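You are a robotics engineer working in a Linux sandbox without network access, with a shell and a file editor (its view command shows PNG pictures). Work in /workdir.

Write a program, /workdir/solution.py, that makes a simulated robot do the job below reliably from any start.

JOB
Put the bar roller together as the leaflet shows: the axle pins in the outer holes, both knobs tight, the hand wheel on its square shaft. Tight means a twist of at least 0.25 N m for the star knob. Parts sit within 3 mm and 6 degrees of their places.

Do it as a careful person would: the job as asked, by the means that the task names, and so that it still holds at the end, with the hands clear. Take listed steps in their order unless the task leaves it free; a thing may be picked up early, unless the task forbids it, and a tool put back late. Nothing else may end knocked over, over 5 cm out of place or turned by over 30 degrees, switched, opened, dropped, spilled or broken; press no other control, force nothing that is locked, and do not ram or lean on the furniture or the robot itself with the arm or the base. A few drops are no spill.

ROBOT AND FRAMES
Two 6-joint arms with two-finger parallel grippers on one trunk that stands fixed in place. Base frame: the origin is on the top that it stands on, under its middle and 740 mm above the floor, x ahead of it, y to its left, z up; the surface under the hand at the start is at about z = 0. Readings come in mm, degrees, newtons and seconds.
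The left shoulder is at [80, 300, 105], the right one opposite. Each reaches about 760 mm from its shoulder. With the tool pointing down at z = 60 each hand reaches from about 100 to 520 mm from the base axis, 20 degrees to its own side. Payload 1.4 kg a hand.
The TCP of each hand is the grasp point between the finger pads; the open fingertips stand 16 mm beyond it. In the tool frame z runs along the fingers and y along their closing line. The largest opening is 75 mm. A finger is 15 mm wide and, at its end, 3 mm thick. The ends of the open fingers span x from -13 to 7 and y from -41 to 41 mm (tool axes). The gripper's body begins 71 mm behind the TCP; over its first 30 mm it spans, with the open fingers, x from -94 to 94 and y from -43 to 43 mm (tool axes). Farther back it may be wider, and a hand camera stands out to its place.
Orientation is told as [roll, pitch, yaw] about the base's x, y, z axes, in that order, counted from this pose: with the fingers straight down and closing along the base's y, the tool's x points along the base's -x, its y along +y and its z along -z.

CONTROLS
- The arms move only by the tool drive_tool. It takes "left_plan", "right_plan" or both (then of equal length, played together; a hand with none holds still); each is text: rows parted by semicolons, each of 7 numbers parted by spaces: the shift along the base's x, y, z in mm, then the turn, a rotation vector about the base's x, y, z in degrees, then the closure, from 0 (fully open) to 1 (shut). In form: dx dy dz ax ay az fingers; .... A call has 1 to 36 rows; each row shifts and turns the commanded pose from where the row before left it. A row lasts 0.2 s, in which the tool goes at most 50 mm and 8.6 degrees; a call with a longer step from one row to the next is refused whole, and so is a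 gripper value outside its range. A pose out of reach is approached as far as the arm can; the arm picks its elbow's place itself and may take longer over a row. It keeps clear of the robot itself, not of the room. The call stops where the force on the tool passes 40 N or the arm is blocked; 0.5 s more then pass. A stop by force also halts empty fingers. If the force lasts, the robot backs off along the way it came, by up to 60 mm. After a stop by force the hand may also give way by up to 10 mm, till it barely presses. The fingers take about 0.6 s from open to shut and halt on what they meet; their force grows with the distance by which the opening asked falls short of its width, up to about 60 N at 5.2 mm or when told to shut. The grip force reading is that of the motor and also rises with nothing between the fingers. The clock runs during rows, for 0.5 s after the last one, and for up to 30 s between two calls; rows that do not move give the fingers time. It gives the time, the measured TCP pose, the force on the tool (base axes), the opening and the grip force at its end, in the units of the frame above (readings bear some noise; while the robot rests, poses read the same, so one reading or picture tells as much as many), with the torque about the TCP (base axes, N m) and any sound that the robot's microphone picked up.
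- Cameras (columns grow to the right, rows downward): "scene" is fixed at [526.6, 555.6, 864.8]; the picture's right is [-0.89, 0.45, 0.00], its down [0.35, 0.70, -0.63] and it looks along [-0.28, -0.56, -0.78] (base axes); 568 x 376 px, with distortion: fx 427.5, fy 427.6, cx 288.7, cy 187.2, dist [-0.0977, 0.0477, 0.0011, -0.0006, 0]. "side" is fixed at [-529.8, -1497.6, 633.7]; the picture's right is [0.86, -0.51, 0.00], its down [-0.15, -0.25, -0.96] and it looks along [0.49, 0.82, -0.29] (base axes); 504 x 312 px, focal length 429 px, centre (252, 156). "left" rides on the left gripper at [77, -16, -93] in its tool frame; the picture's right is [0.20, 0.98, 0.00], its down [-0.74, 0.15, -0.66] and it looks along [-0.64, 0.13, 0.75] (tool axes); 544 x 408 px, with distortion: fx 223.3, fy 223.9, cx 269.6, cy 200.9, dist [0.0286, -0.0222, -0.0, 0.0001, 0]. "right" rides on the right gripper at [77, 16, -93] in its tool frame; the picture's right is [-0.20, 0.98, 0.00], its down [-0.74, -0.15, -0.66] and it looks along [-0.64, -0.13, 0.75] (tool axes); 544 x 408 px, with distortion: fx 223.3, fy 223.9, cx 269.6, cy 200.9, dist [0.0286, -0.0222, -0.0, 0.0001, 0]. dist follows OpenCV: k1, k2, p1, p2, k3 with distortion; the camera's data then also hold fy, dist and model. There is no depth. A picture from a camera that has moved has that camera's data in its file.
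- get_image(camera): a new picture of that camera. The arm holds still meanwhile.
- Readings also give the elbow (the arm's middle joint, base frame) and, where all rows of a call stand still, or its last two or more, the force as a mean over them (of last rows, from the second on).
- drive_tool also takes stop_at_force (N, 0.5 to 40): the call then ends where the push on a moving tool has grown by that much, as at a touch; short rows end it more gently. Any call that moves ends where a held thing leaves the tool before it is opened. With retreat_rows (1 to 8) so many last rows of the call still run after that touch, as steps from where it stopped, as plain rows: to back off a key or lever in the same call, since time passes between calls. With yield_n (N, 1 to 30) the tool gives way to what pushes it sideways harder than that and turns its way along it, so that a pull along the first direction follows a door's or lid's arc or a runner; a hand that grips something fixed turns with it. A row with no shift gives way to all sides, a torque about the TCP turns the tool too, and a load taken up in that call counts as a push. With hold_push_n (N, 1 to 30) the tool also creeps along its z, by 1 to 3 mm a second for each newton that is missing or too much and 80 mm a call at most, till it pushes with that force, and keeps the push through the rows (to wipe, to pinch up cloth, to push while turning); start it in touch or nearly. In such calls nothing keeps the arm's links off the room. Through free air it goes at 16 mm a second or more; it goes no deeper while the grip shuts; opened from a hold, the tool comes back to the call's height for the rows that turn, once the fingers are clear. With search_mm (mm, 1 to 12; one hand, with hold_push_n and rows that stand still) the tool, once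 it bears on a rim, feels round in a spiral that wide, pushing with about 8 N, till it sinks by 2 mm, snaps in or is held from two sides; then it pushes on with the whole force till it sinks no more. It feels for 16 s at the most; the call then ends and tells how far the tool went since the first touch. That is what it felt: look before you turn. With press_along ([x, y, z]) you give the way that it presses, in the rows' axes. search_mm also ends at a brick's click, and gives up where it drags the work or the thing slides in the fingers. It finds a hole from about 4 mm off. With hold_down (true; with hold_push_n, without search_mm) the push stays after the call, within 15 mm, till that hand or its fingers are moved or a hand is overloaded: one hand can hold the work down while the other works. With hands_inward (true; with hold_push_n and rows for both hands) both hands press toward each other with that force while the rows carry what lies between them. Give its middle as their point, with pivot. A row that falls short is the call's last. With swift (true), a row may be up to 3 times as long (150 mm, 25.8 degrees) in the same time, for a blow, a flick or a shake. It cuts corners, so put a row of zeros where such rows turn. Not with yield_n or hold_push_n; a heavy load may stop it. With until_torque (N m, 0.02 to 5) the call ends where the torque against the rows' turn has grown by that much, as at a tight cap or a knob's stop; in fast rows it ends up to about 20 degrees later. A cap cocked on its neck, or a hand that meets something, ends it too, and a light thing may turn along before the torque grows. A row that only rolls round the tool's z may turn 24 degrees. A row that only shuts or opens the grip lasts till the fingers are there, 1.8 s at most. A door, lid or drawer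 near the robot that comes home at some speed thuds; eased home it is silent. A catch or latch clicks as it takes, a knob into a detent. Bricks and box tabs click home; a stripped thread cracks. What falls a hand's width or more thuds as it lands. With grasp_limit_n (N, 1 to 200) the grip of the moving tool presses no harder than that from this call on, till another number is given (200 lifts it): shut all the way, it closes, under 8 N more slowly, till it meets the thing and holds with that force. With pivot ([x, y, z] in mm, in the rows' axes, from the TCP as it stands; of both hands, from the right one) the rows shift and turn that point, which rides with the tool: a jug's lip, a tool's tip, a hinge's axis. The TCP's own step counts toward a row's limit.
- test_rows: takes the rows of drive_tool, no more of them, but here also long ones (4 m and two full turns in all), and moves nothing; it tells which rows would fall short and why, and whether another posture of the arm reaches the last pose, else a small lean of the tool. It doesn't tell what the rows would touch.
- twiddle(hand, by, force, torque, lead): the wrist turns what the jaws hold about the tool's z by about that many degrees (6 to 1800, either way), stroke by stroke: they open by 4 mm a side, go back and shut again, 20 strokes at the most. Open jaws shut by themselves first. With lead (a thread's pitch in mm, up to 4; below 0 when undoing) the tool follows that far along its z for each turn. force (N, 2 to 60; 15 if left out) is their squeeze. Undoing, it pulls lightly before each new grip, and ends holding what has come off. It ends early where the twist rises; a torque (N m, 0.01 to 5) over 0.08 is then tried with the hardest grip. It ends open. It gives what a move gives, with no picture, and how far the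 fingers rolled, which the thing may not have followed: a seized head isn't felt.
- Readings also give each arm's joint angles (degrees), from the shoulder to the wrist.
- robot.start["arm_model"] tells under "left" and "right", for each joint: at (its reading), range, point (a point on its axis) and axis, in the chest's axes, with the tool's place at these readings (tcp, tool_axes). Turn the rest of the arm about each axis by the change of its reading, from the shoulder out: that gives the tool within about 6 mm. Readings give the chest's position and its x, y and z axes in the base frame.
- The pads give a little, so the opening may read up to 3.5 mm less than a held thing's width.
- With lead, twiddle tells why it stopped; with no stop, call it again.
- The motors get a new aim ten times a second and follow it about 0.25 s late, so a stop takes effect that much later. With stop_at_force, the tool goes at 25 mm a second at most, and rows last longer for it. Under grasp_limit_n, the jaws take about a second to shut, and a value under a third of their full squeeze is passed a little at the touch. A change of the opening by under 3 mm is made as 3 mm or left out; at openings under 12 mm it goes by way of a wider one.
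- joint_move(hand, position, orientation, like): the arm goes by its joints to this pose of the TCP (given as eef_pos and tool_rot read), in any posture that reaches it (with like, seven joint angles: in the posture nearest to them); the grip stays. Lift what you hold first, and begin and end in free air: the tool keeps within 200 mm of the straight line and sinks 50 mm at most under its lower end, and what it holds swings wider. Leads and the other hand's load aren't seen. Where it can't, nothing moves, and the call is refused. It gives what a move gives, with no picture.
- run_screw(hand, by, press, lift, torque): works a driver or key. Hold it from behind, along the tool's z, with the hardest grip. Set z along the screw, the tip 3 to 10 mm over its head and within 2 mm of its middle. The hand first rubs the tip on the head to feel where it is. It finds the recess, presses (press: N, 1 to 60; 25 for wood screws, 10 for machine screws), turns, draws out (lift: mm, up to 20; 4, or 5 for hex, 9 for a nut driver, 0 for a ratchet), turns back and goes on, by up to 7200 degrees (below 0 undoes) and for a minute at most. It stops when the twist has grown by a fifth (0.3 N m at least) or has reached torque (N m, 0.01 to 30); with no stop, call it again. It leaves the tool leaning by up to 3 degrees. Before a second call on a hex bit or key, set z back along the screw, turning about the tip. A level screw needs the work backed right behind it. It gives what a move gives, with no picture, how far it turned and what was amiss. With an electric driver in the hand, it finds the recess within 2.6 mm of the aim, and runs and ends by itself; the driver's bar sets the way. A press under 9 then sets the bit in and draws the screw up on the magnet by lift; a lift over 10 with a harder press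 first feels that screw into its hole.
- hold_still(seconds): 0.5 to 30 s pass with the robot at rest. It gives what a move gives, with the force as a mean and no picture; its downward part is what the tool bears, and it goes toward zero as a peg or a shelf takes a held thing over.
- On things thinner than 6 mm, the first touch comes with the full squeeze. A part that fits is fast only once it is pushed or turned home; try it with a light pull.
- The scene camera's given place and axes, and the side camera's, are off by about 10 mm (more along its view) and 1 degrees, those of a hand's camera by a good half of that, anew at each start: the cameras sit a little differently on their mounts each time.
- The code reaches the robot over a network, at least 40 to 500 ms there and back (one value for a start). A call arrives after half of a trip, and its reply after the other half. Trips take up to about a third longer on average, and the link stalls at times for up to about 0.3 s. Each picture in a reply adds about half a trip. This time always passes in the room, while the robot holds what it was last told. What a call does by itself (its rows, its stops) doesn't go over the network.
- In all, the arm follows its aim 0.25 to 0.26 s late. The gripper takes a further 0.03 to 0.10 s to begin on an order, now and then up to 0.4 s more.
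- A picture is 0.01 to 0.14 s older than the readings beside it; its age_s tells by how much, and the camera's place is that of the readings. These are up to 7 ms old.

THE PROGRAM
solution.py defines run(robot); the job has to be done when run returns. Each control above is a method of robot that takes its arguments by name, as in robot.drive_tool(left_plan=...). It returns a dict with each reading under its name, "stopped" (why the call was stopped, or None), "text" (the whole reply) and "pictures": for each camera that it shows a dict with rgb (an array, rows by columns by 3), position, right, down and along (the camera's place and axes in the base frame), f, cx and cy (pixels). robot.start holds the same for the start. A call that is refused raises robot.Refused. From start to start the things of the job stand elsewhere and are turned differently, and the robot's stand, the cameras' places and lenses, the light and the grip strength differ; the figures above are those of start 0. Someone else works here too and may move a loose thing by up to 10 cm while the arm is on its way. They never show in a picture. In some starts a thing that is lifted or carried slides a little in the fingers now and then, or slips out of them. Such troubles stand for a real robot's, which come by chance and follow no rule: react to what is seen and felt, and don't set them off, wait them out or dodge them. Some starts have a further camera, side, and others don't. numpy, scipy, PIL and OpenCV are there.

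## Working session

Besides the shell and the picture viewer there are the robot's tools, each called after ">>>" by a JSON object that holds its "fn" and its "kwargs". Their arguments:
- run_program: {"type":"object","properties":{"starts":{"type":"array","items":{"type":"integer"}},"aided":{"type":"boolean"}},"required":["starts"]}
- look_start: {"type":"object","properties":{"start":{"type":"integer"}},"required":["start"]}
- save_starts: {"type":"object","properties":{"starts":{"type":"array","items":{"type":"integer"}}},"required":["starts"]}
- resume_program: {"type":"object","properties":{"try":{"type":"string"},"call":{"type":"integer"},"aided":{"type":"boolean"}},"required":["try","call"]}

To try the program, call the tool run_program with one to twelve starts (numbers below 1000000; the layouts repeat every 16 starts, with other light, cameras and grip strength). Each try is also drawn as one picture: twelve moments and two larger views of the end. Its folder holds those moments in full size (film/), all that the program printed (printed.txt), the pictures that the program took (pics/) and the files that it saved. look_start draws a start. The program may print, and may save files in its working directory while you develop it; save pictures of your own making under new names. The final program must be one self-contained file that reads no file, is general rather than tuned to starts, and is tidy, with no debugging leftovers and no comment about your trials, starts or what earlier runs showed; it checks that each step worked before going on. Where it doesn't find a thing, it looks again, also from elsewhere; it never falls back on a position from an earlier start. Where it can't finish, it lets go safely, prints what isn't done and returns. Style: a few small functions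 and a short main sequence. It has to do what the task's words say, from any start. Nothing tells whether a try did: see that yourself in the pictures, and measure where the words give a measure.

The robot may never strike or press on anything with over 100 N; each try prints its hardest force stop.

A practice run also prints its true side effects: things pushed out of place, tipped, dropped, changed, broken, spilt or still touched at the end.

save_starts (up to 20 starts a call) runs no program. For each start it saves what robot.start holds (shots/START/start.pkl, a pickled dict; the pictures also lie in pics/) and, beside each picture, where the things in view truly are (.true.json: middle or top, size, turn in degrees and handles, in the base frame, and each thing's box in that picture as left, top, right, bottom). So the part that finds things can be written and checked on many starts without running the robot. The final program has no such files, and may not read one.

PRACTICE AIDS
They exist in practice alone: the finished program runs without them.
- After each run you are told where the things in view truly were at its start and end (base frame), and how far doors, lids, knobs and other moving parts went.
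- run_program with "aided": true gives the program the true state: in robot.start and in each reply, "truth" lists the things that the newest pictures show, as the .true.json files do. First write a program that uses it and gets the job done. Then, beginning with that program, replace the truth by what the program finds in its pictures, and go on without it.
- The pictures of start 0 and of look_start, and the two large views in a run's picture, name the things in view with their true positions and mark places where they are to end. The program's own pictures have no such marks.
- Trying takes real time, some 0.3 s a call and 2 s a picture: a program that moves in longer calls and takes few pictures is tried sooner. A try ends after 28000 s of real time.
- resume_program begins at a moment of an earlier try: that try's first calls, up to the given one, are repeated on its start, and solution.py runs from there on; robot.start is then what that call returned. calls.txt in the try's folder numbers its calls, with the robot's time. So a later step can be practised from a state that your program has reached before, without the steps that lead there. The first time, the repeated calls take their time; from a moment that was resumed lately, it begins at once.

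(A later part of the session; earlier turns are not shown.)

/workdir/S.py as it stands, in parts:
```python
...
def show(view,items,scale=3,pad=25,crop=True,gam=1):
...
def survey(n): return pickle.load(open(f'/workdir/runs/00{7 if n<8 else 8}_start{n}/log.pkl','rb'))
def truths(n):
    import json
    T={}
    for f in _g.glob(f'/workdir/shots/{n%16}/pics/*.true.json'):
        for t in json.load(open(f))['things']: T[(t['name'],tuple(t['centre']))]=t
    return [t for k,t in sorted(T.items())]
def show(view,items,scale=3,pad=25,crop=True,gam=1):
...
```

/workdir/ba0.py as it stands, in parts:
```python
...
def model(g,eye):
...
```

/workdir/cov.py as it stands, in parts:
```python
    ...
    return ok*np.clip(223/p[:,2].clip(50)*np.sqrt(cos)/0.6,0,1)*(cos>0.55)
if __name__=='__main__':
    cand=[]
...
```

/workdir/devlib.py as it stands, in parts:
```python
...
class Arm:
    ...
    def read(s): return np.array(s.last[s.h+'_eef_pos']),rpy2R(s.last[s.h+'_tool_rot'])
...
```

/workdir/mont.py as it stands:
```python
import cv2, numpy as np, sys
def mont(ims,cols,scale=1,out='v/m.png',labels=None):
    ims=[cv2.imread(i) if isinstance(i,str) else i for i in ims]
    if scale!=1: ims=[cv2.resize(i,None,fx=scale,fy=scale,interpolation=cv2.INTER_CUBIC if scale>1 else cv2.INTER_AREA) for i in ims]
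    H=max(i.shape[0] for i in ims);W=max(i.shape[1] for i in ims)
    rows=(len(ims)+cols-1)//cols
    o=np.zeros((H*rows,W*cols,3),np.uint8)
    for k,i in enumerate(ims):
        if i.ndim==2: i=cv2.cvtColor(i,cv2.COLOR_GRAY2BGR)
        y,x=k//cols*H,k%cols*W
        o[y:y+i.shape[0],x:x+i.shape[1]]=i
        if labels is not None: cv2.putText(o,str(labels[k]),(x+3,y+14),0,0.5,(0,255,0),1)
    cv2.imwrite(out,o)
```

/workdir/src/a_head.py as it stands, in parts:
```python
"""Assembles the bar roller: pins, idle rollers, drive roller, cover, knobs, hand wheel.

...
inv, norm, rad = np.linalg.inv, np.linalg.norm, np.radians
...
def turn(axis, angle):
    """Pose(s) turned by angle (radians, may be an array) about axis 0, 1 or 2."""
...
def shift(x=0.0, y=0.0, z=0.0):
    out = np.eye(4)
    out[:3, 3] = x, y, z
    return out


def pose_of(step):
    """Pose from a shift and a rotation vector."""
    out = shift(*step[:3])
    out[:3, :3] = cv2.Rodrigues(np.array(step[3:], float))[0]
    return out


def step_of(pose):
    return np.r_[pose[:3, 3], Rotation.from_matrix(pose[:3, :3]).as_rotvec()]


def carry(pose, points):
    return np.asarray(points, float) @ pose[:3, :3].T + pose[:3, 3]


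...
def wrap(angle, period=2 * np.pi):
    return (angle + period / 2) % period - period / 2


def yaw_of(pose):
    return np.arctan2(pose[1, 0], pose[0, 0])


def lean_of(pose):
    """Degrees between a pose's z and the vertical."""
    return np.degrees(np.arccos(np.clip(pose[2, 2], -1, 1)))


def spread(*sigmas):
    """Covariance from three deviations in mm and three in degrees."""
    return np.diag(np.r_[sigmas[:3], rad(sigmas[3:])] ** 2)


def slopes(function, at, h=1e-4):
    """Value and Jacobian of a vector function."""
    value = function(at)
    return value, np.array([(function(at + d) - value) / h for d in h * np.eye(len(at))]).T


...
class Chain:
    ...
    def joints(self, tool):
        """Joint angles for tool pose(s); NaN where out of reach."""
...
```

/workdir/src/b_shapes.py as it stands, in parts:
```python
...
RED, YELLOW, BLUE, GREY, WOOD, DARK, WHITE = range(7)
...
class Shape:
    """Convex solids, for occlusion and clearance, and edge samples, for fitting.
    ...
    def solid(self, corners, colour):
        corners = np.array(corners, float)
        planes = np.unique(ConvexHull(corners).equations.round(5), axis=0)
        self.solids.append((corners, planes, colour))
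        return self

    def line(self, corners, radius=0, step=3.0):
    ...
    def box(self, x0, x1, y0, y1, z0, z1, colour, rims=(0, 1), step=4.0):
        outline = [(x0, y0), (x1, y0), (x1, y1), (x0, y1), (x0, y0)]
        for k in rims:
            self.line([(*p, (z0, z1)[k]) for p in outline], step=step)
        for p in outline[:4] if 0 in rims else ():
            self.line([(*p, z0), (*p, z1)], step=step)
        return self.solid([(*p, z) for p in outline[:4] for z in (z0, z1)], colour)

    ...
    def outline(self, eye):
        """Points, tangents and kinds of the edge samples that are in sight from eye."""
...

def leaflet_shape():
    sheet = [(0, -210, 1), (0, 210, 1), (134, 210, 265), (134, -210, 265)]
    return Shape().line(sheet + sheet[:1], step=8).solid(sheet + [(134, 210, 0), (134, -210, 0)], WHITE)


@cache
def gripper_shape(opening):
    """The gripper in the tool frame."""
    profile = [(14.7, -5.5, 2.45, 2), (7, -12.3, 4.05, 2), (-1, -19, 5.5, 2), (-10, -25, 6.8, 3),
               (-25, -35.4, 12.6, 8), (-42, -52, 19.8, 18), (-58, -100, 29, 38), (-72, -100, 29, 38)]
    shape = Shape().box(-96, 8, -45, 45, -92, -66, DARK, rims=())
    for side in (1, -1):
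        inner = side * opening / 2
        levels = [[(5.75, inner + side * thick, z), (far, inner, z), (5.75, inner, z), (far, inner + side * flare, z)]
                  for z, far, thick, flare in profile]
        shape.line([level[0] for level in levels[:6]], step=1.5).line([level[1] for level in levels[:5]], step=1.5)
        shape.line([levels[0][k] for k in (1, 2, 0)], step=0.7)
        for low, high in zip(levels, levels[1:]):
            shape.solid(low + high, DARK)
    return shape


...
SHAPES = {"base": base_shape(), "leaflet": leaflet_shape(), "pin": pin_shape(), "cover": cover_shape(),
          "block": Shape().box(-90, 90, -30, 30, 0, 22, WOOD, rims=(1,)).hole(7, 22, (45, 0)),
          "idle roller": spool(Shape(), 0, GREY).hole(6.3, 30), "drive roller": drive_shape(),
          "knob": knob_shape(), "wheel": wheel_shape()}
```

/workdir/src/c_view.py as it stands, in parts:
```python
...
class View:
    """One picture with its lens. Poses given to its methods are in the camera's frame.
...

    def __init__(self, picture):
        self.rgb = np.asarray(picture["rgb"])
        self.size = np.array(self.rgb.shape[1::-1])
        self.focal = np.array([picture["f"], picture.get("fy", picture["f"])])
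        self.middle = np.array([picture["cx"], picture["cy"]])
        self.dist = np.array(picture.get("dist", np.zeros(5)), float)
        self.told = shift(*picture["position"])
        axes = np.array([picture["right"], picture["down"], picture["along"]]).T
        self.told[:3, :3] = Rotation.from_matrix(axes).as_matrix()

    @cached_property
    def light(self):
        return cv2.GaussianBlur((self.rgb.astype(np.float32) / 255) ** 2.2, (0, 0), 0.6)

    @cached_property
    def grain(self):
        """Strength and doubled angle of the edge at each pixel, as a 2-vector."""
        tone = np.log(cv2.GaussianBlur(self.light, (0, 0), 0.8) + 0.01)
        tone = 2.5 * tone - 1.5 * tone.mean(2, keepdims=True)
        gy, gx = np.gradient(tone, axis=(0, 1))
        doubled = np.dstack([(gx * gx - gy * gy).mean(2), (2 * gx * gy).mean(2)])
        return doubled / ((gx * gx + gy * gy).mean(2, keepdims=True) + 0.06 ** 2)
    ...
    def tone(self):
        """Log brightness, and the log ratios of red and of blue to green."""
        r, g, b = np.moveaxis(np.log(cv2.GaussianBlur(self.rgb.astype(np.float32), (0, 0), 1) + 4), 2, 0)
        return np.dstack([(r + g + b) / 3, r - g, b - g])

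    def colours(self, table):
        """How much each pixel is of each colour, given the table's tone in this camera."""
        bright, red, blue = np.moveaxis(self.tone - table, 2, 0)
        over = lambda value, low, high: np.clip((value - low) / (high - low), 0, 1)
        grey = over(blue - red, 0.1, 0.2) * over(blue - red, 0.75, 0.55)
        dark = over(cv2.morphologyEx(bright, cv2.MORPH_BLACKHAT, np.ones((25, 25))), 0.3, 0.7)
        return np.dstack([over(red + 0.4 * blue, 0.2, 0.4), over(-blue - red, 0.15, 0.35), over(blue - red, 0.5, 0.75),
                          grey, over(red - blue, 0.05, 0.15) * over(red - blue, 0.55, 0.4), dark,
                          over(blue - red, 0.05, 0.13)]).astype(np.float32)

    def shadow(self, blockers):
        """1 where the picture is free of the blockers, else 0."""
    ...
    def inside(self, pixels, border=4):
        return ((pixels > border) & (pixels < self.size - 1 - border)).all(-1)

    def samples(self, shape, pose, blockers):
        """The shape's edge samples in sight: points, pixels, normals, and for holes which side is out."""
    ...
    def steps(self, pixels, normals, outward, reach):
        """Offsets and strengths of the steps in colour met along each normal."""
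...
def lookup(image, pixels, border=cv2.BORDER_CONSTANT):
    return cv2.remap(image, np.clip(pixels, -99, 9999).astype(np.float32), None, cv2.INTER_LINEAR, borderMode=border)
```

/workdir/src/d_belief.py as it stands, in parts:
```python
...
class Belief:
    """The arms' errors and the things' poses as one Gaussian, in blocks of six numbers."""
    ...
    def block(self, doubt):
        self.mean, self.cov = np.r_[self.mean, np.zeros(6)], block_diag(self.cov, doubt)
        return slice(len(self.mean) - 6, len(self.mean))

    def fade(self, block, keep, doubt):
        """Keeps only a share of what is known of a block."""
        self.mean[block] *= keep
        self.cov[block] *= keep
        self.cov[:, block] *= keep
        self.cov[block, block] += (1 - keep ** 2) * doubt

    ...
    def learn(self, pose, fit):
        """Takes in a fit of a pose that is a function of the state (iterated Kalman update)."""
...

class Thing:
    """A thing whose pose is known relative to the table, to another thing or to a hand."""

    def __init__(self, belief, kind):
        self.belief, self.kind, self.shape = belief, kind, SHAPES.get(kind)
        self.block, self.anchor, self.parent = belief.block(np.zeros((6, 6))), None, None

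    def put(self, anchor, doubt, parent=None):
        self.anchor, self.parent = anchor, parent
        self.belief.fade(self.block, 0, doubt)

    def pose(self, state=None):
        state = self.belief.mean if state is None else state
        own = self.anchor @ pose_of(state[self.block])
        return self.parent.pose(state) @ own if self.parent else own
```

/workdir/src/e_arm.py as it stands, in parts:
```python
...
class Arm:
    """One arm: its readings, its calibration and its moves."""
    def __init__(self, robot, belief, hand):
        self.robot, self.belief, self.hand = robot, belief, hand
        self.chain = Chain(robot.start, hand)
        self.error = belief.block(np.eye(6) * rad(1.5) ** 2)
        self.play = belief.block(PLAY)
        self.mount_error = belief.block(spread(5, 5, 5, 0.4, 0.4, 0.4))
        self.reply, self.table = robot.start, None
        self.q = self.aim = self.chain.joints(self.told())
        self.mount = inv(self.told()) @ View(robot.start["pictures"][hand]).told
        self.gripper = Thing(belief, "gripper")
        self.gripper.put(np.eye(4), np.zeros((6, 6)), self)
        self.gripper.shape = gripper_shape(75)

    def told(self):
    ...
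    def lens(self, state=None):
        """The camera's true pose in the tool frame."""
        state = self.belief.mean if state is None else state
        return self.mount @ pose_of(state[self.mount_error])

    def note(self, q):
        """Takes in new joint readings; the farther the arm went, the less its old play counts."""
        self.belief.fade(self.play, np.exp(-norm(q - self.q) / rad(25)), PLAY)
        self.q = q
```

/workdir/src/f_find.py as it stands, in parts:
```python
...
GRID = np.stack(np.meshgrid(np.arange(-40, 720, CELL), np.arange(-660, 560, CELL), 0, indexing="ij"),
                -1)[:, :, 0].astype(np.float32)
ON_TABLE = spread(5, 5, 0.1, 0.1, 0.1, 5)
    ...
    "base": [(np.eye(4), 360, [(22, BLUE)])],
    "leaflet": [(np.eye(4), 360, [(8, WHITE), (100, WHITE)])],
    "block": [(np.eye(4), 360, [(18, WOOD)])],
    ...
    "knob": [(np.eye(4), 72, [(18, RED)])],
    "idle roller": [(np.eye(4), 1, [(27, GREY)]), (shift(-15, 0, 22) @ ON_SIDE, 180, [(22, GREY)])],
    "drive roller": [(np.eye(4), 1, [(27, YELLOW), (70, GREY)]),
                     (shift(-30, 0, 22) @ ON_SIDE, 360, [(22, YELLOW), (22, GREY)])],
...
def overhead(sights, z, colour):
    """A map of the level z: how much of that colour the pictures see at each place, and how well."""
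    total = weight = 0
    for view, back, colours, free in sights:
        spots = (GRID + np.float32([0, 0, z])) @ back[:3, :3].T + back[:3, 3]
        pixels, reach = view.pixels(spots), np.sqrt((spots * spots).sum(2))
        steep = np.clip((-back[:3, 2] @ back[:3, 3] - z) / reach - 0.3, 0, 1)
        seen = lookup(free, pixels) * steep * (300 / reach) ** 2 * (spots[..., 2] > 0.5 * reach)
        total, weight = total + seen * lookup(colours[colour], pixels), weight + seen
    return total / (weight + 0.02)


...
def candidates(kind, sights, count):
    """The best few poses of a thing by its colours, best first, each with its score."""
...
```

```bash
cd /workdir; python - <<'E'
s=open('src/d_belief.py').read()
a=s.index('class Thing:')
s=s[:a]+'''class Thing:
    """A thing whose pose is known relative to the table, to another thing or to a hand."""

    def __init__(self, belief, kind):
        self.belief, self.kind, self.shape = belief, kind, SHAPES.get(kind)
        self.block, self.known = belief.block(np.zeros((6, 6))), False
        self.parent = self.pivot = self.offset = None

    def put(self, pose, doubt, parent=None, pivot=None):
        """Sets the pose anew; the doubt is in the parent's axes, about the pivot or the thing's origin."""
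        self.pivot = shift(*(pose[:3, 3] if pivot is None else pivot))
        self.parent, self.offset, self.known = parent, inv(self.pivot) @ pose, True
        self.belief.fade(self.block, 0, doubt)

    def pose(self, state=None):
        state = self.belief.mean if state is None else state
        own = self.pivot @ pose_of(state[self.block]) @ self.offset
        return self.parent.pose(state) @ own if self.parent else own

'''
open('src/d_belief.py','w').write(s)
s=open('src/c_view.py').read()
s=s.replace('''    def __init__(self, picture):
        self.rgb =''','''    def __init__(self, picture):
        self.arm = self.q = self.gripper = None
        self.rgb =''')
s=s.replace('''    def colours(self, table):
        """How much each pixel is of each colour, given the table's tone in this camera."""
        bright, red, blue = np.moveaxis(self.tone - table, 2, 0)''','''    @cached_property
    def colours(self):
        """How much each pixel is of each colour, judged against the table's tone in this camera."""
        bright, red, blue = np.moveaxis(self.tone - self.arm.table_tone, 2, 0)''')
s=s.replace('''        return np.dstack([over(red''','''        return np.float32([over(red''').replace('''over(blue - red, 0.05, 0.13)]).astype(np.float32)''','''over(blue - red, 0.05, 0.13)])''')
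open('src/c_view.py','w').write(s)
s=open('src/e_arm.py').read()
s=s.replace("self.reply, self.table = robot.start, None","self.reply, self.table_tone = robot.start, None")
s=s.replace('''        self.gripper = Thing(belief, "gripper")
        self.gripper.put(np.eye(4), np.zeros((6, 6)), self)
        self.gripper.shape = gripper_shape(75)
''','')
s+='''    def view(self, picture):
        view = View(picture)
        view.arm, view.q = self, self.chain.joints(view.told @ inv(self.mount))
        view.gripper = gripper_shape(round(self.reply[self.hand + "_opening"]))
        self.note(view.q)
        return view

    def look(self):
        return self.view(self.robot.get_image(camera=self.hand)["pictures"][self.hand])

    def learn_camera(self, views):
        """Learns the camera's place from the fingers in these pictures, and the table's colour."""
        fingers, tones = lambda x: inv(self.lens(x)), []
        for view in views:
            fit = view.fit(view.gripper, fingers(self.belief.mean), self.belief.doubt(fingers))
            if fit and fit.support > 0.55 and fit.surprise < 5:
                self.belief.learn(fingers, fit)
            pixels = view.pixels(carry(inv(view.told), GRID[48:170:4, 90:420:4]))
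            column, row = pixels[view.inside(pixels) & (pixels[..., 1] < 140)].astype(int).T
            tones.append(view.tone[row, column])
        self.table_tone = np.median(np.concatenate(tones), 0)

'''
open('src/e_arm.py','w').write(s)
s=open('src/f_find.py').read()
s=s.replace("for view, back, colours, free in sights:","for view, back, free in sights:").replace("lookup(colours[colour], pixels)","lookup(view.colours[colour], pixels)")
s+='''
class Bench:
    """The two arms and the things before them."""

    def __init__(self, robot):
        self.belief, self.views = Belief(), []
        self.arms = [Arm(robot, self.belief, hand) for hand in ("left", "right")]
        self.things = [Thing(self.belief, kind) for kind in (
            "base", "leaflet", "wheel", "cover", "block", "drive roller", "knob", "knob",
            "idle roller", "idle roller", "pin", "pin")]
        self.base = self.things[0]

    def all(self, kind):
        return [thing for thing in self.things if thing.kind == kind]

    def sight(self, view, thing, state=None):
        """A thing's pose in the frame of a picture's camera; with no thing, the table's."""
        back = inv(view.arm.pose(state, view.q) @ view.arm.lens(state))
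        return back @ thing.pose(state) if thing else back

    def blockers(self, view, but):
        return [(view.gripper, inv(view.arm.lens()), 2)] + [
            (thing.shape, self.sight(view, thing), 0.5) for thing in self.things if thing.known and thing is not but]

    def fit(self, view, thing):
        view.arm.note(view.q)
        doubt = self.belief.doubt(lambda x: self.sight(view, thing, x))
        return view.fit(thing.shape, self.sight(view, thing), doubt, self.blockers(view, thing))

    def measure(self, view, thing):
        """Refines a thing's pose from a picture; tells whether the picture shows it there."""
        fit = self.fit(view, thing)
        seen = fit is not None and fit.support > 0.55 and fit.surprise < 5
        if seen:
            self.belief.learn(lambda x: self.sight(view, thing, x), fit)
        return seen

    def best_views(self, thing, views):
        """The pictures that show much of a thing, the best first."""
        worth = []
        for view in views:
            pose = self.sight(view, thing)
            share = len(view.samples(thing.shape, pose, self.blockers(view, thing))[0]) / len(thing.shape.edges)
            worth.append(share / norm(pose[:3, 3]) if share > 0.15 else 0)
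        return [views[k] for k in np.argsort(worth)[::-1] if worth[k]]

    def find(self, thing, views, doubt=ON_TABLE):
        """Searches the pictures for a thing on the table; tells whether it was found."""
        thing.known, ranking = False, []
        sights = [(v, np.float32(self.sight(v, None)), v.shadow(self.blockers(v, thing))) for v in views]
        for score, pose in candidates(thing.kind, sights, 5):
            thing.put(pose, doubt)
            fits = [self.fit(view, thing) for view in self.best_views(thing, views)[:3]]
            ranking.append((score, np.mean([fit.support if fit else 0 for fit in fits] or [0]), pose))
        self.ranking = ranking
        score, support, pose = max(ranking, key=lambda r: r[0] + r[1])
        thing.put(pose, doubt)
        thing.known = sum(self.measure(view, thing) for view in self.best_views(thing, views)[:12]) > 0
        return thing.known

'''
open('src/f_find.py','w').write(s)
E
cat > t7.py <<'E'
from S import *
import time,sys
class R: pass
NAMES={'wheel':'hand wheel','cover':'cover plate','block':'axle block','knob':'star knob','pin':'axle pin'}
def setup(n):
    s,L=survey(n); r=R(); r.start=s; b=Bench(r)
    for a in b.arms:
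        V=[a.view(l['pic']) for l in L if l['h']==a.hand]; a.learn_camera(V); b.views+=V
    return b
def fmt(p): return '(%.0f,%.0f,%.0f°%s)'%(p[0,3],p[1,3],np.degrees(yaw_of(p)),' L' if lean_of(p)>45 else '')
def err(t,n):
    c={'cover':(27,0,0),'leaflet':(96,0,0),'drive roller':(0,0,50.5)}.get(t.kind,(0,0,0)); p=carry(t.pose(),c)
    T=[x for x in truths(n) if x['name']==NAMES.get(t.kind,t.kind)]
    if not T: return None
    x=min(T,key=lambda x:norm(p[:2]-x['centre'][:2])); dy=np.degrees(yaw_of(t.pose()))-x['yaw']-(90 if t.kind in('cover','leaflet') else 0)
    return np.r_[p[:2]-x['centre'][:2],wrap(dy,{'knob':72,'wheel':90,'drive roller':90,'idle roller':1e-6}.get(t.kind,360))]
if __name__=='__main__':
    for n in map(int,sys.argv[1:]):
        t0=time.time(); b=setup(n); out=[]
        for t in b.things[:10]:
            ok=b.find(t,b.views,spread(20,20,.3,.1,.1,5) if t is b.base else ON_TABLE); r=sorted(b.ranking,key=lambda r:-r[0]-r[1]); e=err(t,n)
            far=[x for x in r if norm((x[2]-r[0][2])[:2,3])>35][:1]
            out.append(f"{t.kind[:2]}{'' if ok else '!!'} {r[0][0]:.2f}/{r[0][1]:.2f}"+(f"[{far[0][0]:.1f}/{far[0][1]:.1f}]" if far else '')+('' if e is None else '(%.0f,%.0f,%.0f)'%tuple(e)))
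        print(n,' '.join(out).replace('0.','.'),'%.0fs'%(time.time()-t0),flush=True)
E
export OMP_NUM_THREADS=1; (python t7.py 0 1 2 3 4 5 6 7 > v/a.txt &  python t7.py 8 9 10 11 12 13 14 15 > v/b.txt; wait); cat v/a.txt v/b.txt
```

```text
0 ba .55/.79[.4/.4] le!! .31/.15[.3/.1](-290,-292,1) wh .63/.65[.2/.4](3,0,-0) co .80/.91[.5/.3](0,-1,0) bl .71/.72[.5/.4](-4,0,1) dr .50/.62[.4/.4](-3,1,6) kn .93/.84[.9/.9](-2,-1,0) kn .84/.86[.1/.4](-2,2,1) id .81/.83[.7/.7](-5,2,0) id .69/.73[.5/.3](-3,3,-0) 35s
1 ba .48/.82[.4/.8] le!! .26/.23[.3/.1](-415,-281,-3) wh .69/.59[.2/.3](-1,5,1) co .75/.87[.4/.4](-1,1,0) bl .67/.81[.5/.4](-10,1,1) dr .49/.63[.3/.3](-7,4,-1) kn .94/.91[.8/.9](-5,2,0) kn .80/.85[.2/.4](-5,1,1) id .81/.85[.8/.8](-14,3,0) id .80/.83[.5/.3](-7,5,0) 35s
2 ba .33/.78[.3/.8] le .29/.48[.3/.3](-605,542,92) wh .59/.61[.2/.5](-7,18,1) co .77/.89[.5/.3](-8,4,1) bl .73/.84[.5/.3](-14,7,1) dr .61/.60(-14,6,-2) kn .86/.85[.8/.8](-3,12,2) kn .87/.83[.1/.5](-6,11,1) id .75/.78[.6/.8](-15,11,0) id .73/.85[.6/.2](-12,9,-0) 35s
3 ba .45/.80[.4/.5] le!! .30/.30[.3/.2](-222,-314,-170) wh .63/.61[.2/.5](9,2,0) co .77/.92[.4/.4](8,2,0) bl .60/.82[.5/.5](2,1,1) dr .45/.64[.4/.4](4,-0,-4) kn .92/.83[.8/.8](6,-1,1) kn .79/.83[.1/.4](3,2,0) id .83/.70[.7/.7](5,1,0) id .70/.73[.5/.3](1,3,0) 32s
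4 ba .55/.82[.5/.4] le!! .27/.18[.3/.2](-234,-416,3) wh .62/.65[.2/.6](12,-4,1) co .77/.86[.5/.4](6,-2,0) bl .66/.80[.5/.3](-1,-1,0) dr .46/.60(1,1,12) kn .91/.83[.9/.8](2,-3,1) kn .89/.78[.2/.4](3,-1,1) id .77/.79[.7/.7](-1,1,0) id .78/.74(0,-1,-0) 31s
5 ba .44/.74[.4/.4] le!! .26/.14[.3/.1](-470,176,-0) wh .69/.62[.2/.7](25,11,2) co .78/.90[.5/.3](24,6,2) bl .75/.80[.6/.4](2,8,2) dr .58/.55[.3/.2](17,6,19) kn .87/.87[.9/.8](21,0,2) kn .89/.84[.2/.5](10,5,2) id .84/.74[.8/.7](12,3,-0) id .80/.68[.5/.2](10,0,-0) 29s
6 ba .32/.79[.3/.8] le .26/.39[.3/.2](141,152,-79) wh .61/.65[.2/.4](-4,-17,-2) co .84/.86[.4/.4](-13,-5,-1) bl .76/.92[.6/.5](1,-3,-1) dr .43/.59[.4/.4](-3,-0,-12) kn .90/.88[.9/.8](-6,-2,-2) kn .87/.81[.1/.4](-6,-6,-2) id .83/.84[.8/.8](2,-7,-0) id .76/.81[.5/.2](-4,-4,-0) 30s
7 ba .40/.82[.4/.4] le .35/.48[.3/.4](-195,-794,-86) wh .65/.61[.2/.4](0,-8,-2) co .79/.89[.4/.4](-5,-4,-0) bl .71/.78[.5/.5](2,-2,-1) dr .43/.66[.4/.3](-1,-0,28) kn .92/.92[.9/.9](-4,-4,-1) kn .86/.89[.1/.4](-2,-1,-1) id .87/.88[.9/.9](1,-2,0) id .86/.87[.5/.2](0,-2,0) 32s
8 ba .31/.84[.3/.4] le!! .24/.18[.3/.1](-666,-312,-146) wh .70/.59[.2/.4](-5,-2,-1) co .79/.89[.4/.4](-7,0,-0) bl .63/.85[.5/.5](-4,-1,-0) dr .68/.53[.4/.3](-2,-3,0) kn .88/.89[.9/.8](-7,0,-1) kn .91/.79[.2/.4](-7,-0,-0) id .73/.84[.8/.8](-5,2,-0) id .70/.78[.5/.3](-4,-1,-0) 33s
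9 ba .27/.87[.3/.8] le!! .33/.27[.3/.2](-272,-308,-180) wh .63/.69[.2/.7](-7,-21,-2) co .78/.91[.5/.3](-9,-14,-1) bl .63/.73[.5/.5](2,-8,-1) dr .58/.63[.4/.2](1,-13,-6) kn .89/.90[.8/.9](-8,-9,-2) kn .78/.90[.2/.4](-11,-10,-1) id .69/.88[.7/.8](2,-10,-0) id .76/.82[.5/.3](-5,-15,-0) 36s
10 ba .27/.85[.3/.5] le!! .31/.39[.3/.3](-507,-331,102) wh .72/.61[.2/.3](-12,-13,-2) co .85/.91[.4/.3](-14,-4,-2) bl .76/.90[.6/.5](1,-2,-1) dr .50/.68[.4/.2](-1,-6,-19) kn .83/.94[.8/.9](-5,1,-2) kn .82/.91[.2/.5](-12,-10,-2) id .83/.89[.7/.9](-8,-2,-0) id .72/.90[.5/.4](-5,-10,0) 35s
11 ba .34/.83[.3/.4] le!! .26/.20[.3/.1](-537,-440,-18) wh .73/.61[.2/.4](11,12,3) co .87/.92[.5/.3](15,5,2) bl .77/.87[.6/.4](-7,5,2) dr .49/.69[.4/.4](1,4,27) kn .85/.87[.8/.9](7,13,2) kn .82/.88[.1/.5](3,15,2) id .81/.87[.6/.8](-5,10,-0) id .58/.80[.5/.3](1,15,-0) 32s
12 ba .32/.80[.3/.8] le .34/.37[.3/.3](-295,-261,-176) wh .62/.62[.2/.5](-8,-14,-2) co .32/.32[.3/.2](-267,622,3) bl .76/.76[.5/.4](1,-5,-1) dr .51/.64[.3/.2](-4,-3,35) kn .94/.88[.9/.9](-9,-3,-1) kn .86/.91[.1/.5](-14,-10,-2) id .78/.84[.8/.8](-3,-4,-0) id .86/.76[.5/.2](-0,-2,0) 31s
13 ba .50/.86[.5/.5] le .29/.32[.3/.2](-282,-307,157) wh!! .72/.65[.2/.2](-10,1,0) co!! .32/.25[.3/.1](-273,760,-153) bl .65/.84[.5/.4](-7,1,-0) dr .46/.72[.3/.2](-7,1,3) kn .92/.86[.8/.0](-8,1,0) kn!! .76/.00[.1/.4](-9,2,24) id .80/.82[.8/.8](-8,1,-0) id .82/.80[.5/.4](-8,0,-0) 27s
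14 ba .48/.77[.4/.4] le .26/.45[.3/.2](-59,-16,-175) wh .61/.61[.2/.5](-2,1,-1) co .82/.93[.5/.3](2,-3,-0) bl .68/.64[.5/.4](8,-2,-1) dr .59/.46[.4/.3](4,-1,35) kn .91/.87[.8/.8](4,-1,0) kn .79/.80[.0/.5](4,-3,0) id .80/.71[.8/.7](6,-1,-0) id .72/.71[.5/.2](6,-3,-0) 30s
15 ba .39/.78[.4/.4] le!! .27/.15[.3/.1](-554,446,20) wh .58/.59[.2/.6](3,-1,-1) co .71/.75[.4/.5](-1,2,0) bl .69/.75[.5/.4](-2,2,0) dr .58/.52[.4/.2](-1,2,-23) kn .92/.85[.9/.8](-1,2,-0) kn .86/.81[.2/.3](-1,2,0) id .76/.76[.7/.7](-1,3,0) id .70/.73[.5/.1](-4,3,0) 31s
```

```bash
cd /workdir; cat > t8.py <<'E'
from t7 import *
ims=[]
for n in (0,7,13,15):
    b=setup(n); b.find(b.base,b.views,spread(20,20,.3,.1,.1,5)); L=b.things[1]
    x=[x for x in truths(n) if x['name']=='leaflet'][0]
    L.put(shift(*x['centre'][:2])@turn(2,rad(x['yaw']+90))@shift(-96),spread(10,10,1,.2,1,2))
    V=b.best_views(L,b.views)
    for v in V[:6]:
        f=b.fit(v,L); print(n,b.views.index(v),'%.2f'%f.support,f.count,step_of(inv(b.sight(v,L))@f.pose)*D6)
    v=V[0]; f=b.fit(v,L); ims.append(show(v,[(L.shape,f.pose)],scale=1,crop=False))
    u,w=np.meshgrid(np.arange(230,-230,-1.),np.arange(320,-30,-1.)); P=np.stack([w*134/296.9,u,w*265/296.9],-1)
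    ims.append(lookup(v.rgb,v.pixels(carry(f.pose,P)))[:,:,::-1])
mont(ims,4,scale=.9)
E
python t8.py
```

```text
0 13 0.92 141 [-3.35 -1.8  -0.79 -0.21  1.36  0.52]
0 4 0.97 114 [-2.37  1.45 -1.02  0.09  0.8   0.54]
0 16 0.90 95 [ -1.48 -10.05   3.63   0.34   1.25   0.38]
0 7 0.96 82 [-3.25  7.44  4.88 -0.7   2.45  0.63]
0 14 0.94 97 [-1.92  0.65  1.3   0.28  0.64  0.76]
0 3 0.96 81 [-4.71 -4.46  1.74 -0.17  0.24  0.54]
7 4 0.85 126 [ 2.57 -3.56 -0.29  0.34  0.68 -0.13]
7 16 0.93 131 [ 1.12 -9.56  6.27  0.2   2.36 -0.55]
7 13 0.87 135 [ -0.14 -10.44   2.01  -0.56   2.49  -0.54]
7 14 0.90 118 [ 0.59 -7.46  3.67  0.2   1.21 -0.29]
7 3 0.86 97 [-3.42 -8.75  1.38  0.09  0.54 -0.28]
7 7 0.95 77 [ 0.23 -1.37  5.72 -0.89  2.75 -0.29]
13 4 0.91 144 [-7.29  2.23 -4.94  0.59  1.45  0.25]
13 13 0.95 112 [-4.95 -1.21 -0.84 -0.07  0.37  0.18]
13 16 0.97 83 [-5.88 -6.16  5.4   0.63  2.42 -0.02]
13 7 0.95 91 [-6.21  7.51  4.28 -0.5   2.21  0.13]
13 5 0.98 97 [-5.86 -1.34  0.24 -0.2   0.71 -0.18]
13 3 0.99 80 [-13.81  -2.75  -3.01   0.23   2.1   -0.44]
15 4 0.95 141 [-3.34  3.44 -1.5   0.24  1.34  0.56]
15 13 0.96 113 [-0.24  2.15 -0.7  -0.08  0.4   0.38]
15 7 0.95 97 [-2.54 10.11  5.64 -0.43  2.38  0.48]
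15 16 0.97 83 [-1.32 -3.34  4.91  0.68  2.32  0.33]
15 12 0.98 84 [-3.37  6.13  2.3   0.13 -0.21  0.43]
15 3 1.00 83 [-5.61 -0.81 -0.21  0.06  0.69  0.15]
```

View /workdir/v/m.png

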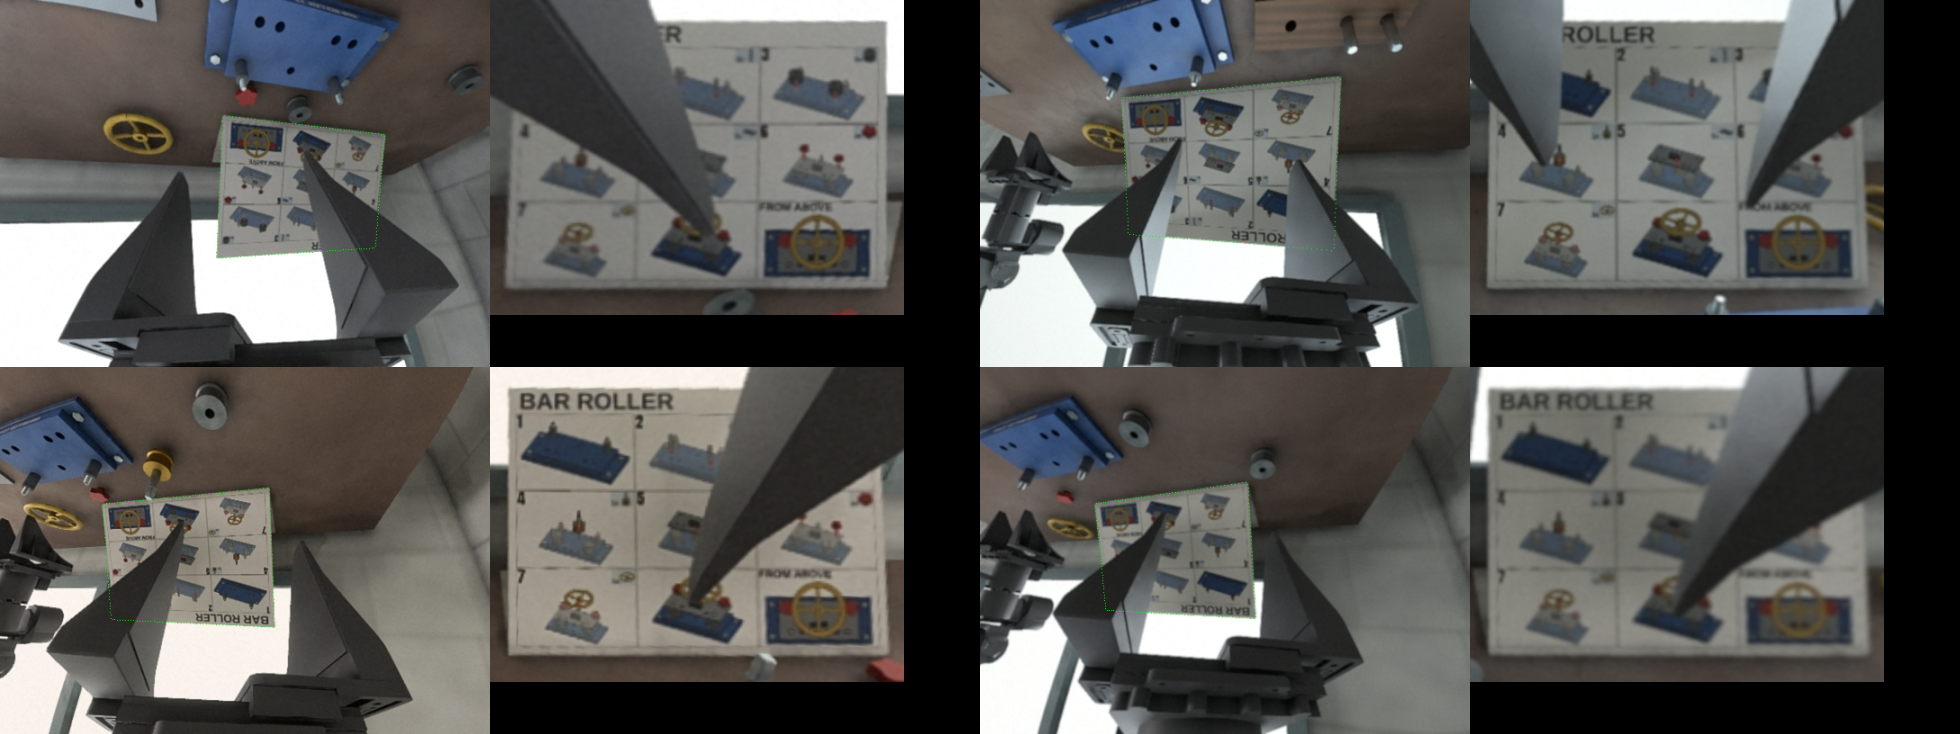

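```bash
cd /workdir; cat > bun.py <<'E'
from t7 import *
def bundle(model,G,obs,fixed=(),doubt=spread(2,2,2,.4,.4,.4),reaches=(5,4,3,2.5,2),gsd=3):
    """obs: list of [view,pose(cam frame),blockers,args]; joint fit of dims and per-picture pose corrections"""
    G=dict(G); G0=dict(G); keys=[k for k in G if k not in fixed]; N=len(keys); exp=[o[1].copy() for o in obs]; poses=[o[1].copy() for o in obs]; P=inv(doubt)
    for reach in reaches:
        H=np.eye(N)/gsd**2; b=np.array([G0[k]-G[k] for k in keys])/gsd**2; back=[]; cache={}; sup=[]
        for n,(v,_,bl,args) in enumerate(obs):
            if args not in cache: cache[args]=[model(G,*args)]+[model({**G,k:G[k]+1e-3},*args) for k in keys]
            M=cache[args]; T=poses[n]; pts,pix,nor,out=v.samples(M[0],T,bl)
            if len(pts)<12: back.append(None); continue
            off,st=v.steps(pix,nor,out,reach); eye=inv(T)[:3,3]
            def allpts(s):
                s2=Shape(); s2.edges=s.edges; return s2.outline(eye)[0]
            A=allpts(M[0]); idx=np.array([np.argmin(np.abs(A-p).sum(1)) for p in pts])
            ac=lambda p,Q:((v.pixels(carry(p,Q))-pix)*nor).sum(1)
            Jg=np.array([ac(T,allpts(s)[idx])/1e-3 if len(s.edges)==len(A) else 0*idx for s in M[1:]]).T; Jp=slopes(lambda d:ac(T@pose_of(d),pts),np.zeros(6))[1]
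            pull=st*np.exp(-.5*(off/(0.35*reach))**2); w=np.minimum(pull.max(1),1); r=off[np.arange(len(pts)),pull.argmax(1)]; sup.append(w.mean())
            Hpp=Jp.T@(w[:,None]*Jp)+P; Hgp=Jg.T@(w[:,None]*Jp); bp=Jp.T@(w*r)-P@step_of(inv(exp[n])@T)
            H+=Jg.T@(w[:,None]*Jg)-Hgp@inv(Hpp)@Hgp.T; b+=Jg.T@(w*r)-Hgp@inv(Hpp)@bp; back.append((Hpp,Hgp,bp))
        d=np.linalg.solve(H,b)
        for k,x in zip(keys,d): G[k]+=x
        for n,q in enumerate(back):
            if q is not None: poses[n]=poses[n]@pose_of(np.linalg.solve(q[0],q[2]-q[1].T@d))
    sd=np.sqrt(np.diag(inv(H)))
    print('support %.2f'%np.mean(sup),' '.join(f'{k}={G[k]:.2f}({s:.2f})' for k,s in zip(keys,sd)))
    return G,poses,np.array([step_of(inv(e)@p)*D6 for e,p in zip(exp,poses)])
E
cat > t8.py <<'E'
from bun import *
def m(g):
    sheet=[(g['x0'],-g['w'],g['z0']),(g['x0'],g['w'],g['z0']),(g['x1'],g['w'],g['z1']),(g['x1'],-g['w'],g['z1'])]
    return Shape().line(sheet+sheet[:1],step=8)
obs=[]
for n in (0,13,15,1):
    b=setup(n); b.find(b.base,b.views,spread(20,20,.3,.1,.1,5)); L=b.things[1]
    x=[x for x in truths(n) if x['name']=='leaflet'][0]
    L.put(shift(*x['centre'][:2])@turn(2,rad(x['yaw']+90))@shift(-96),spread(10,10,1,.2,1,2))
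    V=b.best_views(L,b.views)[:6]; P=[inv(b.sight(v,None))@b.fit(v,L).pose for v in V]
    L.put(shift(*np.mean([p[:2,3] for p in P],0))@turn(2,np.mean([yaw_of(p) for p in P])),spread(10,10,1,.2,1,2))
    obs+=[[v,b.sight(v,L),b.blockers(v,L),()] for v in V]
G,P,d=bundle(m,dict(x0=0,w=210,z0=1,x1=134,z1=265),obs,reaches=(8,8,6,5,4,3,2),gsd=10); print(d.std(0))
E
python t8.py
```

```text
support 0.96 x0=0.24(0.61) w=209.48(0.42) z0=2.05(0.76) x1=149.79(0.98) z1=261.33(0.49)
[2.28 1.97 2.36 0.31 0.26 0.15]
```

```bash
cd /workdir; python - <<'E'
s=open('src/b_shapes.py').read()
a=s.index('def leaflet_shape'); b=s.index('@cache')
s=s[:a]+'''def leaflet_shape():
    sheet = [(0, -210, 2), (0, 210, 2), (149, 210, 261), (149, -210, 261)]
    shape = Shape().line(sheet + sheet[:1], step=8)
    for colour, profile in ((WHITE, [(0, 0), (0, 2), (50, 89), (50, 0)]),
                            (GREY, [(50, 0), (50, 89), (149, 261), (193, 0)])):
        shape.solid([(x, y, z) for x, z in profile for y in (-210, 210)], colour)
    return shape


'''+s[b:]
open('src/b_shapes.py','w').write(s)
s=open('src/f_find.py').read()
s=s.replace("[(8, WHITE), (100, WHITE)]","[(4, WHITE)]")
open('src/f_find.py','w').write(s)
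s=open('t7.py').read()
s=s.replace("b.things[:10]","b.things[:int(os.environ.get('N',10))]").replace("import time,sys","import time,sys,os")
open('t7.py','w').write(s)
E
export OMP_NUM_THREADS=1 N=2; (python t7.py 0 1 2 3 4 5 6 7 > v/a.txt &  python t7.py 8 9 10 11 12 13 14 15 > v/b.txt; wait); cat v/a.txt v/b.txt
```

```text
Traceback (most recent call last):
  File "/workdir/t7.py", line 1, in <module>
    from S import *
  File "/workdir/S.py", line 2, in <module>
    for _f in sorted(_g.glob('/workdir/src/*.py')): exec(compile(open(_f).read(),_f,'exec'))
                                                         ~~~~~~~^^^^^^^^^^^^^^^^^^^^^^^^^^^
  File "/workdir/src/b_shapes.py", line 170
    def skin(self):
IndentationError: unexpected indent
Traceback (most recent call last):
  File "/workdir/t7.py", line 1, in <module>
    from S import *
  File "/workdir/S.py", line 2, in <module>
    for _f in sorted(_g.glob('/workdir/src/*.py')): exec(compile(open(_f).read(),_f,'exec'))
                                                         ~~~~~~~^^^^^^^^^^^^^^^^^^^^^^^^^^^
  File "/workdir/src/b_shapes.py", line 170
    def skin(self):
IndentationError: unexpected indent
```

```bash
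cd /workdir; python - <<'E'
s=open('src/b_shapes.py').read()
a=s.rindex('@cached_property'); b=s.index('@cache\ndef gripper_shape')
s=s[:a]+s[b:]
open('src/b_shapes.py','w').write(s)
E
git init -q . 2>/dev/null; printf 'runs/\nshots/\nv/\npics/\nstart0/\n*.pkl\n__pycache__/\n' > .gitignore; git add -A >/dev/null 2>&1; git -c user.name=me -c user.email=me@x commit -qm wip; grep -c "def " src/b_shapes.py
export OMP_NUM_THREADS=1 N=2; (python t7.py 0 1 2 3 4 5 6 7 > v/a.txt &  python t7.py 8 9 10 11 12 13 14 15 > v/b.txt; wait); cat v/a.txt v/b.txt
```

```text
21
0 ba .55/.79[.4/.4] le .75/.99[.8/.5](-6,2,1) 9s
1 ba .48/.82[.4/.8] le .72/.56[.7/.5](-221,601,91) 9s
2 ba .33/.78[.3/.8] le .78/.99[.7/.6](-13,16,2) 8s
3 ba .45/.80[.4/.5] le .74/.48[.7/.5](-272,578,88) 8s
4 ba .55/.81[.5/.4] le .78/.95[.8/.6](-0,2,0) 9s
5 ba .44/.74[.4/.3] le .80/.94[.7/.5](3,13,2) 8s
6 ba .32/.79[.3/.8] le .72/.51[.7/.4](-203,513,87) 8s
7 ba .40/.82[.4/.4] le .69/.47[.7/.4](-195,-794,-86) 8s
8 ba .31/.84[.3/.4] le .74/.55[.7/.6](-263,599,86) 9s
9 ba .27/.87[.3/.8] le .73/.54[.7/.5](-228,579,88) 9s
10 ba .27/.85[.3/.5] le .71/.58[.7/.5](-245,598,87) 9s
11 ba .34/.83[.3/.4] le .72/.59[.7/.5](-552,592,92) 8s
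12 ba .32/.80[.3/.8] le .77/.94[.7/.5](-4,-14,-1) 8s
13 ba .50/.86[.5/.5] le .75/.99[.7/.6](-9,0,0) 8s
14 ba .48/.77[.4/.4] le .81/.99[.7/.5](4,-6,-1) 8s
15 ba .39/.78[.4/.4] le .76/.48[.7/.5](-310,570,88) 8sbash: git: command not found
```

```bash
cd /workdir; python - <<'E'
s=open('src/b_shapes.py').read()
s=s.replace("    shape = Shape().line(sheet + sheet[:1], step=8)\n","    shape = Shape().line(sheet + sheet[:1], step=8).box(20, 36, -165, -105, 40, 48, YELLOW, rims=())\n")
open('src/b_shapes.py','w').write(s)
s=open('src/f_find.py').read()
s=s.replace("[(4, WHITE)]","[(4, WHITE), (44, YELLOW)]")
open('src/f_find.py','w').write(s)
E
export OMP_NUM_THREADS=1 N=10; (python t7.py 0 1 2 3 4 5 6 7 > v/a.txt &  python t7.py 8 9 10 11 12 13 14 15 > v/b.txt; wait); cat v/a.txt v/b.txt | sed -E 's/ba [^ ]* //; s/\([-0-9,]*\)//g'
```

```text
0 le .47/.99[.4/.5] wh .61/.62[.2/.5] co .81/.91[.5/.3] bl .73/.71[.5/.4] dr .49/.62[.4/.4] kn .92/.84[.8/.9] kn .85/.86[.0/.9] id .83/.83[.7/.7] id .71/.74[.5/.3] 28s
1 le .42/.93[.5/.1] wh .66/.56[.2/.3] co .74/.87[.4/.4] bl .68/.78[.5/.4] dr .50/.62 kn .94/.91[.8/.8] kn .80/.85[.0/.9] id .82/.83[.8/.8] id .81/.84[.5/.3] 29s
2 le .45/.99[.5/.5] wh .64/.59[.2/.7] co .79/.89[.4/.4] bl .75/.85[.6/.3] dr .61/.60 kn .86/.84[.8/.8] kn .87/.83[.0/.8] id .76/.77[.7/.9] id .73/.85[.6/.2] 31s
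3 le .44/.99[.4/.5] wh .63/.59[.2/.5] co .79/.92[.4/.4] bl .62/.82[.5/.5] dr .46/.64[.4/.3] kn .92/.83[.8/.8] kn .80/.83[.0/.8] id .84/.70[.7/.7] id .74/.73[.6/.1] 30s
4 le .48/.95[.4/.5] wh .59/.62[.2/.4] co .80/.86[.5/.4] bl .68/.78[.5/.3] dr .53/.60 kn .92/.83[.9/.8] kn .89/.77[.0/.8] id .76/.80[.8/.7] id .79/.75 28s
5 le .50/.94[.4/.2] wh .68/.60[.2/.5] co .81/.90[.5/.3] bl .78/.78[.6/.4] dr .59/.54 kn .91/.84[.9/.9] kn .84/.87[.1/.3] id .84/.74[.8/.7] id .79/.68[.5/.4] 30s
6 le .41/.96[.4/.5] wh .61/.64[.2/.4] co .83/.86[.4/.4] bl .78/.91[.6/.5] dr .44/.58[.4/.2] kn .89/.87[.9/.8] kn .88/.82[.0/.8] id .85/.84[.8/.8] id .76/.81[.5/.2] 29s
7 le .37/.94[.4/.2] wh .66/.58[.2/.4] co .79/.89[.4/.4] bl .72/.77[.5/.4] dr .44/.66[.4/.2] kn .92/.91[.9/.9] kn .86/.89[.0/.4] id .88/.88[.9/.9] id .86/.87[.5/.2] 29s
8 le .47/.96[.4/.6] wh .70/.57[.2/.2] co .81/.89[.5/.4] bl .62/.83[.5/.5] dr .71/.54[.5/.3] kn .88/.89[.9/.8] kn .91/.79[.0/.5] id .73/.84[.8/.8] id .72/.77[.5/.2] 28s
9 le .46/.99[.4/.5] wh .64/.68[.2/.5] co .81/.91[.4/.4] bl .64/.73[.5/.5] dr .57/.63[.4/.2] kn .90/.90[.8/.9] kn .77/.90[.0/.5] id .75/.88[.8/.8] id .76/.81[.5/.1] 29s
10 le .45/.97[.4/.5] wh .72/.59[.2/.2] co .86/.90[.4/.4] bl .79/.89[.6/.5] dr .54/.66[.4/.3] kn .83/.94[.8/.9] kn .82/.90[.0/.6] id .82/.89[.8/.9] id .74/.90[.5/.4] 31s
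11 le .37/.54[.4/.5] wh .73/.61[.2/.5] co .87/.92[.5/.3] bl .77/.87[.6/.4] dr .49/.69[.4/.4] kn .85/.86[.8/.9] kn .82/.87[.1/.5] id .81/.87[.6/.8] id .58/.80[.5/.3] 30s
12 le .46/.95[.4/.3] wh .59/.59[.2/.7] co .82/.93[.5/.3] bl .80/.76[.6/.4] dr .48/.65 kn .93/.92[.9/.9] kn .86/.90[.0/.3] id .72/.86[.8/.8] id .84/.76[.5/.3] 30s
13 le .49/.99[.4/.5] wh .68/.58[.2/.4] co .83/.91[.5/.4] bl .63/.84[.5/.5] dr .47/.67[.4/.2] kn .92/.87[.8/.9] kn .82/.89[.0/.6] id .83/.82[.8/.8] id .82/.80[.5/.3] 30s
14 le .48/.99[.4/.4] wh .63/.62[.2/.4] co .82/.93[.5/.3] bl .70/.65[.5/.4] dr .58/.54[.4/.3] kn .90/.86[.8/.8] kn .79/.83[.0/.5] id .79/.71[.7/.7] id .72/.71[.5/.3] 29s
15 le .46/.98[.4/.5] wh .58/.56[.2/.6] co .72/.75[.4/.5] bl .70/.75[.5/.4] dr .59/.52[.4/.2] kn .92/.84[.8/.8] kn .85/.80[.0/.6] id .77/.76[.7/.7] id .71/.72[.6/.1] 28s
```

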